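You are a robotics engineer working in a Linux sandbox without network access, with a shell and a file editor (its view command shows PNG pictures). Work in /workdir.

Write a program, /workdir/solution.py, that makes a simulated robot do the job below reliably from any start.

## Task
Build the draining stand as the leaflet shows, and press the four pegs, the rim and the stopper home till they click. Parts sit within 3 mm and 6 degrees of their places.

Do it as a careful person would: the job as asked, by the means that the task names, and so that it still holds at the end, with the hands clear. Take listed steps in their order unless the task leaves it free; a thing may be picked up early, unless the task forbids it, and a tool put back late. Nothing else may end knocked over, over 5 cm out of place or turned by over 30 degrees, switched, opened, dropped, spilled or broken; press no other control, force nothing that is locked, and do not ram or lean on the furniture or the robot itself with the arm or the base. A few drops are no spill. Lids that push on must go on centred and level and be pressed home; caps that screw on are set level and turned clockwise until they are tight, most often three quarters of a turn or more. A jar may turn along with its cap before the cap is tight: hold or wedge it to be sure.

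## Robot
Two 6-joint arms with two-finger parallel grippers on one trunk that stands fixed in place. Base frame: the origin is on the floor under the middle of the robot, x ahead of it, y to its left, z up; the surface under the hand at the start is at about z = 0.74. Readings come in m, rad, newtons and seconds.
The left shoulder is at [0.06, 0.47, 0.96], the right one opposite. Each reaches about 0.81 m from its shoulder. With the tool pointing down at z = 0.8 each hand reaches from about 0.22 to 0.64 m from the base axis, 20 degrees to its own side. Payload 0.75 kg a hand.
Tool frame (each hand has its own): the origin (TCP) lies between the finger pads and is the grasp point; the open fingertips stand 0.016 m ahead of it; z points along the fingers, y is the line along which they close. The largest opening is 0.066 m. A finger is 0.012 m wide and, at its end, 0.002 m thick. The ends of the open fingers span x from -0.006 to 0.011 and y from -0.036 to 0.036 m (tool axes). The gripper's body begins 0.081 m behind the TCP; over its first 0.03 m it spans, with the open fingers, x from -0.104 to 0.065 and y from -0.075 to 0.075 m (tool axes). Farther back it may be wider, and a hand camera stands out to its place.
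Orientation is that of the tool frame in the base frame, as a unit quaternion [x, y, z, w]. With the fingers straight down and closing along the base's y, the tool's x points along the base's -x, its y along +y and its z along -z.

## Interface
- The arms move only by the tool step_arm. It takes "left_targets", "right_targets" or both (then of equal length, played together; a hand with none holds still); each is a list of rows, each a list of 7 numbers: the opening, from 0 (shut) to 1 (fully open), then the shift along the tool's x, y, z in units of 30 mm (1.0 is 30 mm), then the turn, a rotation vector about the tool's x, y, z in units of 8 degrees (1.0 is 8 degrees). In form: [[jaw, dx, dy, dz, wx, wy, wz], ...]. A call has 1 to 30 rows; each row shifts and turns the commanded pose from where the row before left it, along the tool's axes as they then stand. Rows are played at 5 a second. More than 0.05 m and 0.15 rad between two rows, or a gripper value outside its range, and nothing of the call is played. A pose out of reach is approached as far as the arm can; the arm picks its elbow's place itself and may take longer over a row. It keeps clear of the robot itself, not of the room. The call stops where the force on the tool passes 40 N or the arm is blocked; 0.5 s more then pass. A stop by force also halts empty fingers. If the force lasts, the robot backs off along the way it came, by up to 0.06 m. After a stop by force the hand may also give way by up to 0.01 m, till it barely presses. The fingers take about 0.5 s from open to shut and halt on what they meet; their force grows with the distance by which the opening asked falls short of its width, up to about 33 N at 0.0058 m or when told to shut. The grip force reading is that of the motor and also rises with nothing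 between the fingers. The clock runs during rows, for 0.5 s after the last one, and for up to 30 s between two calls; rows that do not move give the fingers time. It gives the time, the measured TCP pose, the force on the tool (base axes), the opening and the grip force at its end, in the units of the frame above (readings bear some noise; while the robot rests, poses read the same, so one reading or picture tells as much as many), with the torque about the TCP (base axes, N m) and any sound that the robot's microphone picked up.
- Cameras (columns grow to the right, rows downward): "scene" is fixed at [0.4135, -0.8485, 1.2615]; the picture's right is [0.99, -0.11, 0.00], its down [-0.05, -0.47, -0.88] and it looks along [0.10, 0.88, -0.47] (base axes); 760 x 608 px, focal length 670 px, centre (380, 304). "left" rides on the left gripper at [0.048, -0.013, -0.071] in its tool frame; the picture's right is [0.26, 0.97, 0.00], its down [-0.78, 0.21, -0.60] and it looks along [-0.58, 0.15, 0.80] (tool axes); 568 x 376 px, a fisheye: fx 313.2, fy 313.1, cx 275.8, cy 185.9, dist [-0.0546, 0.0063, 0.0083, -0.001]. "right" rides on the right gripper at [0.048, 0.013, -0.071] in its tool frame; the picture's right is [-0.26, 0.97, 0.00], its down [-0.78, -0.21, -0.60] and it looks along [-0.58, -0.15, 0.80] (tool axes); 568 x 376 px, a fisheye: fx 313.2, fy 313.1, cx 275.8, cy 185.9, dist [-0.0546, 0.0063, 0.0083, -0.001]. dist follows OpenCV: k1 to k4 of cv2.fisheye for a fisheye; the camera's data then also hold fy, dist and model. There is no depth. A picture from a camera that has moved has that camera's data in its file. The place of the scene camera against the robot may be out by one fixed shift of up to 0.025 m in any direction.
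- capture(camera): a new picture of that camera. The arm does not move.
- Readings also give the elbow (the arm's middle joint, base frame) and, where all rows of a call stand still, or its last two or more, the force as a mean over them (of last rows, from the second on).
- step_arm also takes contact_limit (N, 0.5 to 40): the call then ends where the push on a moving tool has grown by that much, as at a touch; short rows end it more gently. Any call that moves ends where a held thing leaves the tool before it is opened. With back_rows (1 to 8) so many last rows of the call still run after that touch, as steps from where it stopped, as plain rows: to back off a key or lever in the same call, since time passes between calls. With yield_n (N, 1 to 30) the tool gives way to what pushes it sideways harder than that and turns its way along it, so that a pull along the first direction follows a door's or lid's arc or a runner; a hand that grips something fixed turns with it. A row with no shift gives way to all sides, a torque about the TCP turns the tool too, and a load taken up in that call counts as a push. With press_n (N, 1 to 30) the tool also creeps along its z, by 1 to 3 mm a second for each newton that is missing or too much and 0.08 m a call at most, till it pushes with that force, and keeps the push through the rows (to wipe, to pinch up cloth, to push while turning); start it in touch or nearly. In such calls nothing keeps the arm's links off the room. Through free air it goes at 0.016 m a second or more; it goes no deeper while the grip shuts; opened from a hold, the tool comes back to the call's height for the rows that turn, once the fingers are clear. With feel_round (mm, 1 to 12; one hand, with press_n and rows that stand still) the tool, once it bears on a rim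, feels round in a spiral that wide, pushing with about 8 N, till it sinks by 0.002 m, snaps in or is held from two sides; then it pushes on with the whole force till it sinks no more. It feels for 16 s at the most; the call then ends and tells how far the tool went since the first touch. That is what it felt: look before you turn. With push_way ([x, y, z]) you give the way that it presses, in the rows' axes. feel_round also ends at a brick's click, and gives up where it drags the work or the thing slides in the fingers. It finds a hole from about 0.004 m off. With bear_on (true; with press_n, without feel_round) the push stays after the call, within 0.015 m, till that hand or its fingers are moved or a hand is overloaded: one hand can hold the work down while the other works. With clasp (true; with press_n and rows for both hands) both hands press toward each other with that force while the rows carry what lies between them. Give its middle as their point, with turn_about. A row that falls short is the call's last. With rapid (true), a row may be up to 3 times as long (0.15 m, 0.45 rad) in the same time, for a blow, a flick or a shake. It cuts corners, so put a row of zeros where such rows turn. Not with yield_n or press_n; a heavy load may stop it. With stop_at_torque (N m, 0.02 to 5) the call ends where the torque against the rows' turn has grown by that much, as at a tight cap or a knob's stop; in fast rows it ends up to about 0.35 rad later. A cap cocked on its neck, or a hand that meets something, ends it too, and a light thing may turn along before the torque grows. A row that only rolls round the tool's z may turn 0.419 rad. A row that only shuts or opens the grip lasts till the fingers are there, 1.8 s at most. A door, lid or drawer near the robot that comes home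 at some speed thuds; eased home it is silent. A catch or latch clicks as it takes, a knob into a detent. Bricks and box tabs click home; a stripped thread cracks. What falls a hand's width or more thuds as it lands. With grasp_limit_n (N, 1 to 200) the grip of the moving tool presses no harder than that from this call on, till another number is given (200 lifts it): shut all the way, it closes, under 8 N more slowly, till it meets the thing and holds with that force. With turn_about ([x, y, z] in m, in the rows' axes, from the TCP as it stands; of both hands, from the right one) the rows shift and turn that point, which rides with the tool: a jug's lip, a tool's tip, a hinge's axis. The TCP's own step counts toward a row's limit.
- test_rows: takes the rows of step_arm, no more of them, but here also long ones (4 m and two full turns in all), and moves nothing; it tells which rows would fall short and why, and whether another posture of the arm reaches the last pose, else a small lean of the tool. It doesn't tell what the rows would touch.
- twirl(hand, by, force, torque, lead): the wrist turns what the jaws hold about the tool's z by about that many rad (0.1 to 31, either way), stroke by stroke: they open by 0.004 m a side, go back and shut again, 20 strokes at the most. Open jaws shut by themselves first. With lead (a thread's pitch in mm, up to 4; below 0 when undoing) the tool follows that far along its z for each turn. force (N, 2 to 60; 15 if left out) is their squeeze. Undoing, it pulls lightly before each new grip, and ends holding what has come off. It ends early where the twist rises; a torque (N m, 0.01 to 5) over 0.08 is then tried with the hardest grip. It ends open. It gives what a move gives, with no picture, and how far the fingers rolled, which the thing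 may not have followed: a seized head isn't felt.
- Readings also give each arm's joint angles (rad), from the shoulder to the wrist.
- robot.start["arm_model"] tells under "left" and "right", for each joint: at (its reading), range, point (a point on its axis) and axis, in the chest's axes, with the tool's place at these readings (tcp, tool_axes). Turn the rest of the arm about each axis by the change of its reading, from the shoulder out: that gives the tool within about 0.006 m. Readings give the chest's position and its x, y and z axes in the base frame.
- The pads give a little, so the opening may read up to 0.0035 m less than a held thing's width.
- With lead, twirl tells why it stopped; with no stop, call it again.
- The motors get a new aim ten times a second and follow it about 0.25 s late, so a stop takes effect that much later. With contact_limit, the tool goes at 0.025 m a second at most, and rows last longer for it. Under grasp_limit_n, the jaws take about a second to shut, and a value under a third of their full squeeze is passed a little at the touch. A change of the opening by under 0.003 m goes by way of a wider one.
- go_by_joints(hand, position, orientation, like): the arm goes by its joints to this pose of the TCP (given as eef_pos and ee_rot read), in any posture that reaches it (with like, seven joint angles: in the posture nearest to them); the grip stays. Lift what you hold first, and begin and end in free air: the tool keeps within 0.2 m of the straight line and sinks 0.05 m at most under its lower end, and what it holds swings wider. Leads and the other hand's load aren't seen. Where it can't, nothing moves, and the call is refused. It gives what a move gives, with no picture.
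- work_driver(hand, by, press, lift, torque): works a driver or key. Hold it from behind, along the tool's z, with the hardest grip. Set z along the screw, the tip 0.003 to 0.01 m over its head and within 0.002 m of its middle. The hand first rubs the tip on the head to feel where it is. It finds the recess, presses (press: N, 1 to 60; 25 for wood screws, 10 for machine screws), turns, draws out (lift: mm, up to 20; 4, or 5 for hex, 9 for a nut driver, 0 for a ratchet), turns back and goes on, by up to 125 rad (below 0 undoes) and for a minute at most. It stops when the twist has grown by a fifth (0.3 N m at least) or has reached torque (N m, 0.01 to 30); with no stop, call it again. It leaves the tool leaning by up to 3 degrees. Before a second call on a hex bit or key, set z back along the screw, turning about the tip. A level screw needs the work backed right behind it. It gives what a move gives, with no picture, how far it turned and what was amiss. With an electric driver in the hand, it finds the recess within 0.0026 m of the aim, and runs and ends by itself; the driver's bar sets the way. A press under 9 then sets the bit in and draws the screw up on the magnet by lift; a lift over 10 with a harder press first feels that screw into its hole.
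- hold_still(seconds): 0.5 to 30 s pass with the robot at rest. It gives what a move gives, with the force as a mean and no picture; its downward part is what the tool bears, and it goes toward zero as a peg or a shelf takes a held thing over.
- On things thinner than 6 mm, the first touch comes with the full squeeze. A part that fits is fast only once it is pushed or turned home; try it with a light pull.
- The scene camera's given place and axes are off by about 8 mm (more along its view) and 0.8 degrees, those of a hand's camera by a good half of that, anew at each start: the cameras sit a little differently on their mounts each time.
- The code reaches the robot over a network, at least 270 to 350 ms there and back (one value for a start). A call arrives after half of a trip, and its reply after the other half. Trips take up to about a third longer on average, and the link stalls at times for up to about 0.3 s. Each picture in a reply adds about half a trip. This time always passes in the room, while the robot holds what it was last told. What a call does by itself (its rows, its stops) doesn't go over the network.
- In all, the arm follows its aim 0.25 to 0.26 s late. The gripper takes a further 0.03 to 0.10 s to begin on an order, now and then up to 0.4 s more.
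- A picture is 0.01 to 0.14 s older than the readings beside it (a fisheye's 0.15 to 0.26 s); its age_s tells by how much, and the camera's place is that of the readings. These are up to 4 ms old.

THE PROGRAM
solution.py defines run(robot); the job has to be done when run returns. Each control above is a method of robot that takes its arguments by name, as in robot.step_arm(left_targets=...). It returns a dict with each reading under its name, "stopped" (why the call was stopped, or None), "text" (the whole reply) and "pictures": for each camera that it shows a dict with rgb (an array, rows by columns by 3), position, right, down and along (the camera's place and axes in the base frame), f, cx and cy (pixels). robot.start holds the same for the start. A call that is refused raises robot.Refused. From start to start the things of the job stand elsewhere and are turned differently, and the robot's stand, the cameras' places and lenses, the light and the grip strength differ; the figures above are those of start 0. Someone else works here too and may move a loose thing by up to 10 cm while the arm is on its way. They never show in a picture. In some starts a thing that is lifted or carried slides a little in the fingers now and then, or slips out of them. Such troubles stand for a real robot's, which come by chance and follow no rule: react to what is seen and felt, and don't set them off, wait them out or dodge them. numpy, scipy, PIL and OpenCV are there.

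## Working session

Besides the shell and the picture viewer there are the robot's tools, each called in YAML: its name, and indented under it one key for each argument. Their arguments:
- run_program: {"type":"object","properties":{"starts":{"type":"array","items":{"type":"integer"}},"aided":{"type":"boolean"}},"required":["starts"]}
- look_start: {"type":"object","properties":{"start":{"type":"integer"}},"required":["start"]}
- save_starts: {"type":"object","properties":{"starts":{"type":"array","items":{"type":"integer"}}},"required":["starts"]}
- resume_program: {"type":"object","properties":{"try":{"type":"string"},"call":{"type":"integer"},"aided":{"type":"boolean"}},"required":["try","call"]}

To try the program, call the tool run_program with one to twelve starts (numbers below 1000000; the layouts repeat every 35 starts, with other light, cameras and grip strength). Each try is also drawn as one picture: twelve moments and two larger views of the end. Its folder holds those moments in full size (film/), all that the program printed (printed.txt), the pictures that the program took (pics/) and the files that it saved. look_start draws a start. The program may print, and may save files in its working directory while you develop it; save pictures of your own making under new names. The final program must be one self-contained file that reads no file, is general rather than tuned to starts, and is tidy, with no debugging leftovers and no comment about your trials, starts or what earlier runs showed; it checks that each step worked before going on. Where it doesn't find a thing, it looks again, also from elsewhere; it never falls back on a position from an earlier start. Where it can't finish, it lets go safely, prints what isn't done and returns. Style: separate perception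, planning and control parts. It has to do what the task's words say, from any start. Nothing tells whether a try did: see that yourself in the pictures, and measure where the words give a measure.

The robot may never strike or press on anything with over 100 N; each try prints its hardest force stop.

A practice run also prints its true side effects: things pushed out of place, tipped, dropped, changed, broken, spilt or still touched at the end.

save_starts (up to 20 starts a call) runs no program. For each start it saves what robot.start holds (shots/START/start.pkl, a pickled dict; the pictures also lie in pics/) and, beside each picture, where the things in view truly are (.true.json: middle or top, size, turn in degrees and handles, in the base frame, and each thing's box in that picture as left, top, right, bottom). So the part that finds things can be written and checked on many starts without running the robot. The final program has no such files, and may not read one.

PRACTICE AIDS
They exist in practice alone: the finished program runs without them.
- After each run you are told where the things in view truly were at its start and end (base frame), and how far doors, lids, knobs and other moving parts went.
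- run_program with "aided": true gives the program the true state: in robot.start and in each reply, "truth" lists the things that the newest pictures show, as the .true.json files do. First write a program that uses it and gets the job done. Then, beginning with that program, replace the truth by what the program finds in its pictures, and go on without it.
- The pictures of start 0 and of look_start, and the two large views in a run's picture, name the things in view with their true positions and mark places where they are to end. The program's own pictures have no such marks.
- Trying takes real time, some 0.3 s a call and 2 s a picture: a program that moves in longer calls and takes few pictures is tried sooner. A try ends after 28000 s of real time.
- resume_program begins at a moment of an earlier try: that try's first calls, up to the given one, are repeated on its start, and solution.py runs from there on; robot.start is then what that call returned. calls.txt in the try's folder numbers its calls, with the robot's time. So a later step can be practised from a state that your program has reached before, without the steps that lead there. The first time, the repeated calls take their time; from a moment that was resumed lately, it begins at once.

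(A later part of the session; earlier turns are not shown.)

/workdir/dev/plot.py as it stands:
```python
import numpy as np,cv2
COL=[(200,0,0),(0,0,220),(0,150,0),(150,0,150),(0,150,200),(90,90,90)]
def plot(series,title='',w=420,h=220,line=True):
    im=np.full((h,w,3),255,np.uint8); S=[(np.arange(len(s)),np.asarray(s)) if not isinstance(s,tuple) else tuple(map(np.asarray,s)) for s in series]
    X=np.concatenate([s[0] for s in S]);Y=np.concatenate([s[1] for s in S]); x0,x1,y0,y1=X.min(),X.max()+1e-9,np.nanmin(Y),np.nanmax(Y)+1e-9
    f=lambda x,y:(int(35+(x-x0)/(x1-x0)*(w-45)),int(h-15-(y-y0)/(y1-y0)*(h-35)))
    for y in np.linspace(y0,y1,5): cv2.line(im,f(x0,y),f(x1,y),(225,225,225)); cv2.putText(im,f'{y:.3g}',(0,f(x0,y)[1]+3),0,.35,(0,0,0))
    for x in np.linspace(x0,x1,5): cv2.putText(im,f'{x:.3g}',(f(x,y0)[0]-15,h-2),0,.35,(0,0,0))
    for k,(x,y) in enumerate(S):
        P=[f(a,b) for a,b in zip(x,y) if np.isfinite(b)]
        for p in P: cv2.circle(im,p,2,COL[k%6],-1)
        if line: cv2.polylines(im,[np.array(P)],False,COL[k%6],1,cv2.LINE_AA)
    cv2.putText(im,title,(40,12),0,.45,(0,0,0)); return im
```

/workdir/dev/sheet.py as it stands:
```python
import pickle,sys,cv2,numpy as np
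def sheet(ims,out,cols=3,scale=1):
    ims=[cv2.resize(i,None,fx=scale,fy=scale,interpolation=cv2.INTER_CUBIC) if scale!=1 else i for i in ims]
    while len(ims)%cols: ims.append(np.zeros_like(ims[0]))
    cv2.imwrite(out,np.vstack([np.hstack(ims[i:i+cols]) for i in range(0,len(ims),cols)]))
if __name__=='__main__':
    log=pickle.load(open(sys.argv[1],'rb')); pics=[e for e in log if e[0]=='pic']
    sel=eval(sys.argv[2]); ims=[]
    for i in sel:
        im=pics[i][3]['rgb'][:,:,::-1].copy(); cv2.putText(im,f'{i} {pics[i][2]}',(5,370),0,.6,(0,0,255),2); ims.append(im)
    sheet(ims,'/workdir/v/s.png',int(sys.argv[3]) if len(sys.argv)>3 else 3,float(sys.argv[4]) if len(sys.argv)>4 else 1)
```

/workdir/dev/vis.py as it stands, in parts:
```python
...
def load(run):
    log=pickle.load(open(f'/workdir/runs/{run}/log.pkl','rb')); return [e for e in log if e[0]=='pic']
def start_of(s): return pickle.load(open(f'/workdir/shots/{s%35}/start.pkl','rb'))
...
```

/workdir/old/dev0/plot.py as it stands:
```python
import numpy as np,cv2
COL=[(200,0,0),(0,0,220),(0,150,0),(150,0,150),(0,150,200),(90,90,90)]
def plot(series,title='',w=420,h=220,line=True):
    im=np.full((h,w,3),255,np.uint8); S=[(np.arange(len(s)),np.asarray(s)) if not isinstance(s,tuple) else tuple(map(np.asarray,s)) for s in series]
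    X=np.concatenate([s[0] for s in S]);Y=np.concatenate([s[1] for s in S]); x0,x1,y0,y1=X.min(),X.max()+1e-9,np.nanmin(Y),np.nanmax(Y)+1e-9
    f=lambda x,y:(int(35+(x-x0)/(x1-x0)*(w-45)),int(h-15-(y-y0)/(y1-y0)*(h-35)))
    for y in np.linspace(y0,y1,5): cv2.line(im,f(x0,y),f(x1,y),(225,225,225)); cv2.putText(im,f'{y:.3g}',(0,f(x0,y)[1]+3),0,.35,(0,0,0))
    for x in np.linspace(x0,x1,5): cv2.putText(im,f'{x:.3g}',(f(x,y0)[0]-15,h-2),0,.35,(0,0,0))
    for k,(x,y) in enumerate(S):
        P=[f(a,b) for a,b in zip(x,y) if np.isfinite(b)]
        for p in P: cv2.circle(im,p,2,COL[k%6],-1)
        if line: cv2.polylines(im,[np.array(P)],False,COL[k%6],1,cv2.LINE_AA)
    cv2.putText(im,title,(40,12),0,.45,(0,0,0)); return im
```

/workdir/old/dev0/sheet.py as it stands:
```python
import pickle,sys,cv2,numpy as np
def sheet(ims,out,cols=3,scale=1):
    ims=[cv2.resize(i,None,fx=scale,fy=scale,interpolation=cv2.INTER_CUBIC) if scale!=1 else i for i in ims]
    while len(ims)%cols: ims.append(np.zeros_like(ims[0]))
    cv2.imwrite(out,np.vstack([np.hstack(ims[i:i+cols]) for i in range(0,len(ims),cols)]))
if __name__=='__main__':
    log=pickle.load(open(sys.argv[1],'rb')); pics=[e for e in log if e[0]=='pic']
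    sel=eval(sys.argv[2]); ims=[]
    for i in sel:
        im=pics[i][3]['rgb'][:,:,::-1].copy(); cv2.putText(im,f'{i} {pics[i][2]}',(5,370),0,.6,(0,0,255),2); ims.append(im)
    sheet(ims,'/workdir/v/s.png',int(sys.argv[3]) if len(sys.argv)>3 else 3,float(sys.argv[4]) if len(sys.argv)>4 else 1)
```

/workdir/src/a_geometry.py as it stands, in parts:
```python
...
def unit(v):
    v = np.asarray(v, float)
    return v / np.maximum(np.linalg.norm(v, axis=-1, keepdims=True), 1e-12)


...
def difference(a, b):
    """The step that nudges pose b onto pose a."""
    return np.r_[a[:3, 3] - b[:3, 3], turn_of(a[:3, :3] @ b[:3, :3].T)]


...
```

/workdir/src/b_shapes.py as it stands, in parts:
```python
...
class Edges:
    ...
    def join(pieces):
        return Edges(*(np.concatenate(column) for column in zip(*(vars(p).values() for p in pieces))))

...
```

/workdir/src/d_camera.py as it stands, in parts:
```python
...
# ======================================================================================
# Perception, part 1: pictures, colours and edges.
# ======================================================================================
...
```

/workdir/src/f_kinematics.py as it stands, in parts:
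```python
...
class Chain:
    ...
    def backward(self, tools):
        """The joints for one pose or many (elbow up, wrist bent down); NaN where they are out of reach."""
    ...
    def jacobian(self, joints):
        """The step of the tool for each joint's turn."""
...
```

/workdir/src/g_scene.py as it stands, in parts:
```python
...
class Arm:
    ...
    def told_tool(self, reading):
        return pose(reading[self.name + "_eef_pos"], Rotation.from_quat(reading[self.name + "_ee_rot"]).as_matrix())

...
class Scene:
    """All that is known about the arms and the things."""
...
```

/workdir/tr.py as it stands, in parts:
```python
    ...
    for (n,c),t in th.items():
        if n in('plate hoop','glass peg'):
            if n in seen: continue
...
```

```bash
cd /workdir/dev; cat > k1.py <<'E'
from vis import *
for run,s in(('008_start0',0),('008_start3',3)):
    log=pickle.load(open(f'../runs/{run}/log.pkl','rb')); st=start_of(s); S=Scene(st); G={}; key=None
    for e in log:
        if e[0]=='mark': key=e[1:]; G[key]=[]
        elif e[0]=='move' and key and e[1]==key[0] and len(G[key])<45:
            a=S.left if e[1]=='left' else S.right; r=e[3]; q=a.chain.backward(a.told_tool(r)); c=a.chain.backward(e[2])
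            w=np.r_[r.get(e[1]+'_mean force',r[e[1]+'_contact_force']),r[e[1]+'_torque']]
            G[key].append((c-q,a.chain.jacobian(q).T@w,q,c))
    ims=[]
    for k,g in G.items():
        d,t,q,c=map(np.array,zip(*g)); out=[]
        for j in range(6):
            A=np.c_[d[:,j],np.ones(len(d))]; x=np.linalg.lstsq(A,t[:,j],rcond=None)[0]; out.append(f'{x[0]:7.1f} z{-x[1]/x[0]*1e3:5.1f} r{np.std(t[:,j]-A@x):.2f}')
            dq=np.diff(q[:,j]); ims.append(plot([(dq*1e3,d[1:,j]*1e3)],f'{k} j{j} lead vs move',300,180,False))
        print(k,' |'.join(out))
    sheet(ims,f'../v/k{s}.png',6)
print(log[5][3]['text']); print(np.array(st['arm_model']['left']['range']))
E
python3 k1.py
```

```text
('left', 0)   -58.9 z -1.6 r0.42 |  -98.9 z -2.7 r1.09 | -224.4 z  2.6 r1.85 |  -11.0 z  6.6 r0.28 |  -27.0 z -3.0 r1.24 |   -0.4 z -7.4 r0.04
('left', 1)   -43.3 z  2.8 r0.19 |  -44.8 z -4.5 r1.07 | -323.9 z -1.7 r1.43 |   -6.4 z-11.3 r0.11 | -135.3 z -6.0 r1.37 |   -1.2 z  0.9 r0.03
('right', 0)   -69.5 z  2.1 r0.61 |   -6.1 z 25.1 r1.17 | -337.2 z -0.8 r1.60 |  -16.2 z  0.4 r0.26 |  115.4 z  1.4 r1.79 |   -3.3 z  2.1 r0.05
('right', 1)   -37.9 z  5.1 r0.17 |  -46.8 z -2.8 r1.06 | -280.8 z  0.5 r1.26 |  -20.1 z-17.3 r0.12 |  127.2 z  1.5 r1.04 |   -2.9 z  8.6 r0.03
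('left', 0)   -79.9 z -0.2 r0.32 |  -80.0 z -0.4 r0.90 | -259.6 z  0.6 r1.19 |  -28.8 z -0.6 r0.20 |   32.7 z -1.5 r0.95 |   -3.6 z -1.0 r0.04
('left', 1)   -37.0 z  5.4 r0.20 |  -48.6 z -6.6 r0.87 | -315.1 z -1.3 r1.30 |   -6.5 z-16.5 r0.10 | -128.3 z -5.0 r1.12 |   -4.9 z  5.6 r0.03
('right', 0)  -159.6 z -0.8 r0.49 |  -14.2 z 10.5 r0.94 | -346.0 z  0.7 r1.61 |  -34.0 z  2.5 r0.16 |   94.4 z  0.6 r1.57 |    0.1 z-40.4 r0.04
('right', 1)   -64.7 z  2.7 r0.16 |  -46.6 z  0.9 r0.85 | -270.2 z -1.0 r1.18 |  -19.0 z-12.8 r0.15 |   89.3 z  2.8 r0.93 |   -2.9 z  6.4 r0.04
time_s: 7.7
left_eef_pos: [0.4071, 0.117, 0.9685]
left_ee_rot: [-0.003, 0.979, -0.042, 0.199]
left_contact_force: [0.3, -0.9, -5.3]
left_mean force: [1.74, -3.55, -4.39]
left_torque: [0.13, 0.05, 0.05]
left_finger_gap: 0.0658
left_grasp_force: 0.1
left_joint angles: [0.897, 0.286, 0.0, 1.552, -0.305, 1.004, 1.028]
left_elbow: [0.1501, 0.36, 1.2292]
right_eef_pos: [0.3236, -0.1432, 0.9979]
right_ee_rot: [-0.001, 1.0, -0.005, -0.004]
right_contact_force: [-0.1, -0.6, -1.2]
right_mean force: [-0.1, -0.98, -0.66]
right_torque: [0.09, -0.03, 0.0]
right_finger_gap: 0.0659
right_grasp_force: 0.0
right_joint angles: [0.892, 0.225, 0.0, 1.484, 0.0, 1.445, 0.89]
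right_elbow: [0.1404, -0.3749, 1.24]
left joints allow a turn about the tool's z of: [4.014, -1.92]
chest position: [-0.0002, 0.0001, 0.96]
chest axes: [[1.0, 0.0, 0.0], [0.0, 1.0, 0.0], [0.0, 0.0, 1.0]]
[[-3.05  3.05]
 [-1.82  1.22]
 [ 0.    0.  ]
 [ 0.03  3.11]
 [-3.05  3.05]
 [-1.83  2.2 ]
 [-3.05  3.05]]
```

```bash
cd /workdir/dev; cat > k2.py <<'E'
from vis import *
for run,s in(('008_start0',0),('008_start3',3)):
    log=pickle.load(open(f'../runs/{run}/log.pkl','rb')); st=start_of(s); S=Scene(st); G={}; key=None
    for e in log:
        if e[0]=='mark': key=e[1:]; G[key]=[]
        elif e[0]=='move' and key and e[1]==key[0] and len(G[key])<45:
            a=S.left if e[1]=='left' else S.right; r=e[3]; q=a.chain.backward(a.told_tool(r)); c=a.chain.backward(e[2])
            G[key].append((c-q,a.chain.jacobian(q),np.array(r.get(e[1]+'_mean force',r[e[1]+'_contact_force'])),np.array(r[e[1]+'_torque'])))
    for k,g in G.items():
        for name,f in(('pos',lambda J:np.linalg.pinv(J[:3].T)),('full',lambda J:np.linalg.inv(J.T)[:3])):
            A=np.vstack([np.c_[f(J)*d,np.eye(3)] for d,J,F,T in g]); b=np.concatenate([F for d,J,F,T in g]); x=np.linalg.lstsq(A,b,rcond=None)[0]
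            print(k,name,x,np.std(b-A@x).round(2),np.std(b).round(2))
E
python3 k2.py
```

```text
('left', 0) pos [ -93.71 -139.54 -231.23 -232.98 -122.51   -0.     -1.09    0.69    0.46] 3.24 4.22
('left', 0) full [ -82.21 -103.88 -123.18  263.55  109.13   11.36   -1.89    1.5     0.52] 3.02 4.22
('left', 1) pos [ -70.42 -108.43 -365.34  -94.78  -51.87   -0.      1.77    0.3     1.27] 2.6 5.06
('left', 1) full [ -55.77 -115.31 -171.36   44.46   17.88   26.34    0.12   -0.04    0.24] 1.75 5.06
('right', 0) pos [-109.42 -100.97 -444.36 -102.58 -175.84   -0.      0.5     0.74    0.47] 3.03 6.01
('right', 0) full [ -62.14 -109.2  -145.89  139.43   56.     -4.49    0.      0.02    0.45] 2.26 6.01
('right', 1) pos [ -66.35 -105.81 -407.76  -88.62 -150.7    -0.     -0.92   -1.02    0.75] 2.33 4.44
('right', 1) full [ -50.63  -92.43 -158.51  101.19   14.87   13.94   -1.28    0.06   -0.09] 1.9 4.44
('left', 0) pos [-100.79 -136.4  -317.19 -159.82 -134.35    0.     -0.02    0.24    0.12] 2.1 3.47
('left', 0) full [ -97.78 -107.07 -159.2   258.96   93.76    6.9    -0.16    0.47    0.43] 1.59 3.47
('left', 1) pos [ -68.26 -104.65 -334.33 -122.03 -123.18   -0.      1.01    0.98    1.78] 2.22 4.31
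('left', 1) full [ -49.74 -109.02 -170.04   20.57   27.91   24.51   -1.13    0.15    0.22] 1.51 4.31
('right', 0) pos [-195.89 -120.   -459.54  -24.64 -170.72   -0.     -0.09   -0.34    0.84] 2.99 5.4
('right', 0) full [ -94.92 -120.3  -142.37  114.49   46.08  -30.05   -0.97   -1.61    0.41] 2.08 5.4
('right', 1) pos [-106.13 -106.93 -386.99 -102.97  -91.57   -0.      0.41   -0.64    0.55] 2.33 4.01
('right', 1) full [ -82.75 -108.98 -158.04   51.55  -19.25   19.68   -0.04    0.31    0.3 ] 1.38 4.01
```

View /workdir/v/k0.png

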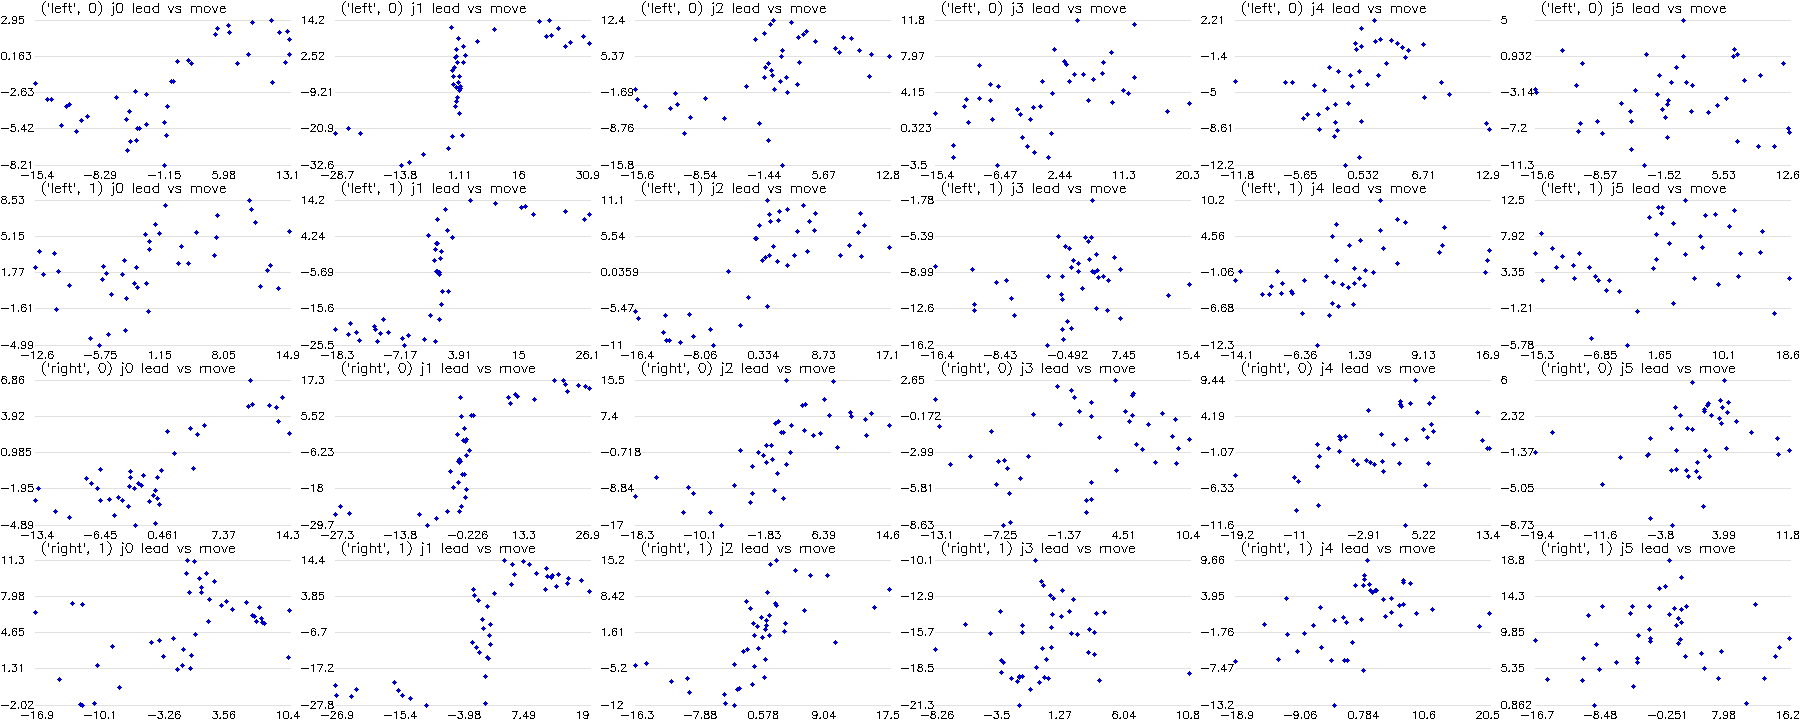

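```bash
cd /workdir/dev; cat > k3.py <<'E'
from vis import *
ims=[]
for run,s in(('008_start0',0),('008_start3',3)):
    log=pickle.load(open(f'../runs/{run}/log.pkl','rb')); st=start_of(s); S=Scene(st)
    for a in S.arms:
        D=[];Q=[];C=[]
        for e in log:
            if e[0] in('move','hold') and e[1]==a.name:
                r=e[3]; D.append(difference(e[2],a.told_tool(r))); Q.append(a.chain.backward(a.told_tool(r))); C.append(a.chain.backward(e[2]))
        D,Q,C=map(np.array,(D,Q,C))
        ims.append(plot([(C-Q)[:,j]*1e3 for j in(3,5)],'j3 j5 lead',600,220)); ims.append(plot([(C-Q)[:,j]*1e3 for j in(0,4)],'j0 j4 lead',600,220)); ims.append(plot([D[:,j]*1e3 for j in(5,)],'rz',600,220))
sheet(ims,'../v/s.png',3)
E
python3 k3.py; grep -n "drift\|noise" ../runs/008_start0/printed.txt | head
```

```text
(no output)
```

View /workdir/v/s.png

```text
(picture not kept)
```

```bash
cd /workdir/dev; df -h /workdir | tail -1; cat > e1.py <<'E'
from vis import *
import json
def cam(s):
    d=start_of(s)['pictures']['scene']; return d,np.array([d['right'],d['down'],d['along']]).T,np.array(d['position'])
d,R,p=cam(0)
ray=lambda u:R@np.array([(u[0]-d['cx'])/d['f'],(u[1]-d['cy'])/d['f'],1])
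lev=lambda u,z:p+ray(u)*(z-p[2])/ray(u)[2]
A,B=lev((463,255),.745),lev((578,378),.745); print(A,B,lev((692,358),.74),lev((236,521),.752),lev((542,499),.752))
n=unit(B-A)
on=lambda u,Q:p+ray(u)*((Q-p)@n)/(ray(u)@n)
C,D=on((540,114),A),on((712,181),B); print(C,D)
ims=[]
for s in(0,1,6,7,15,21,29,31,18):
    d,R,p=cam(s); th=[t for t in json.load(open(f'../shots/{s}/pics/000_scene.true.json'))['things'] if t['name']=='glass peg'][0]; off=np.array(th['centre'])-(.585,-.147,.806)
    im=np.ascontiguousarray(d['rgb'][:,:,::-1]); X=(np.array([A,B,D,C])+off-p)@R; u=X[:,:2]/X[:,2:]*d['f']+(d['cx'],d['cy'])
    cv2.polylines(im,[u.astype(np.int32)],True,(0,0,255),1); cv2.putText(im,str(s),(10,30),0,1,(0,255,255),2); ims.append(im)
sheet(ims,'../v/s.png',3,.75)
E
python3 e1.py
```

```text
/dev/vda        252G  1.9G   80G   3% /
[0.7  0.3  0.74] [ 0.77 -0.13  0.74] [ 0.95 -0.09  0.74] [ 0.33 -0.34  0.75] [ 0.64 -0.35  0.75]
[0.83 0.32 1.  ] [ 0.91 -0.11  1.01]
```

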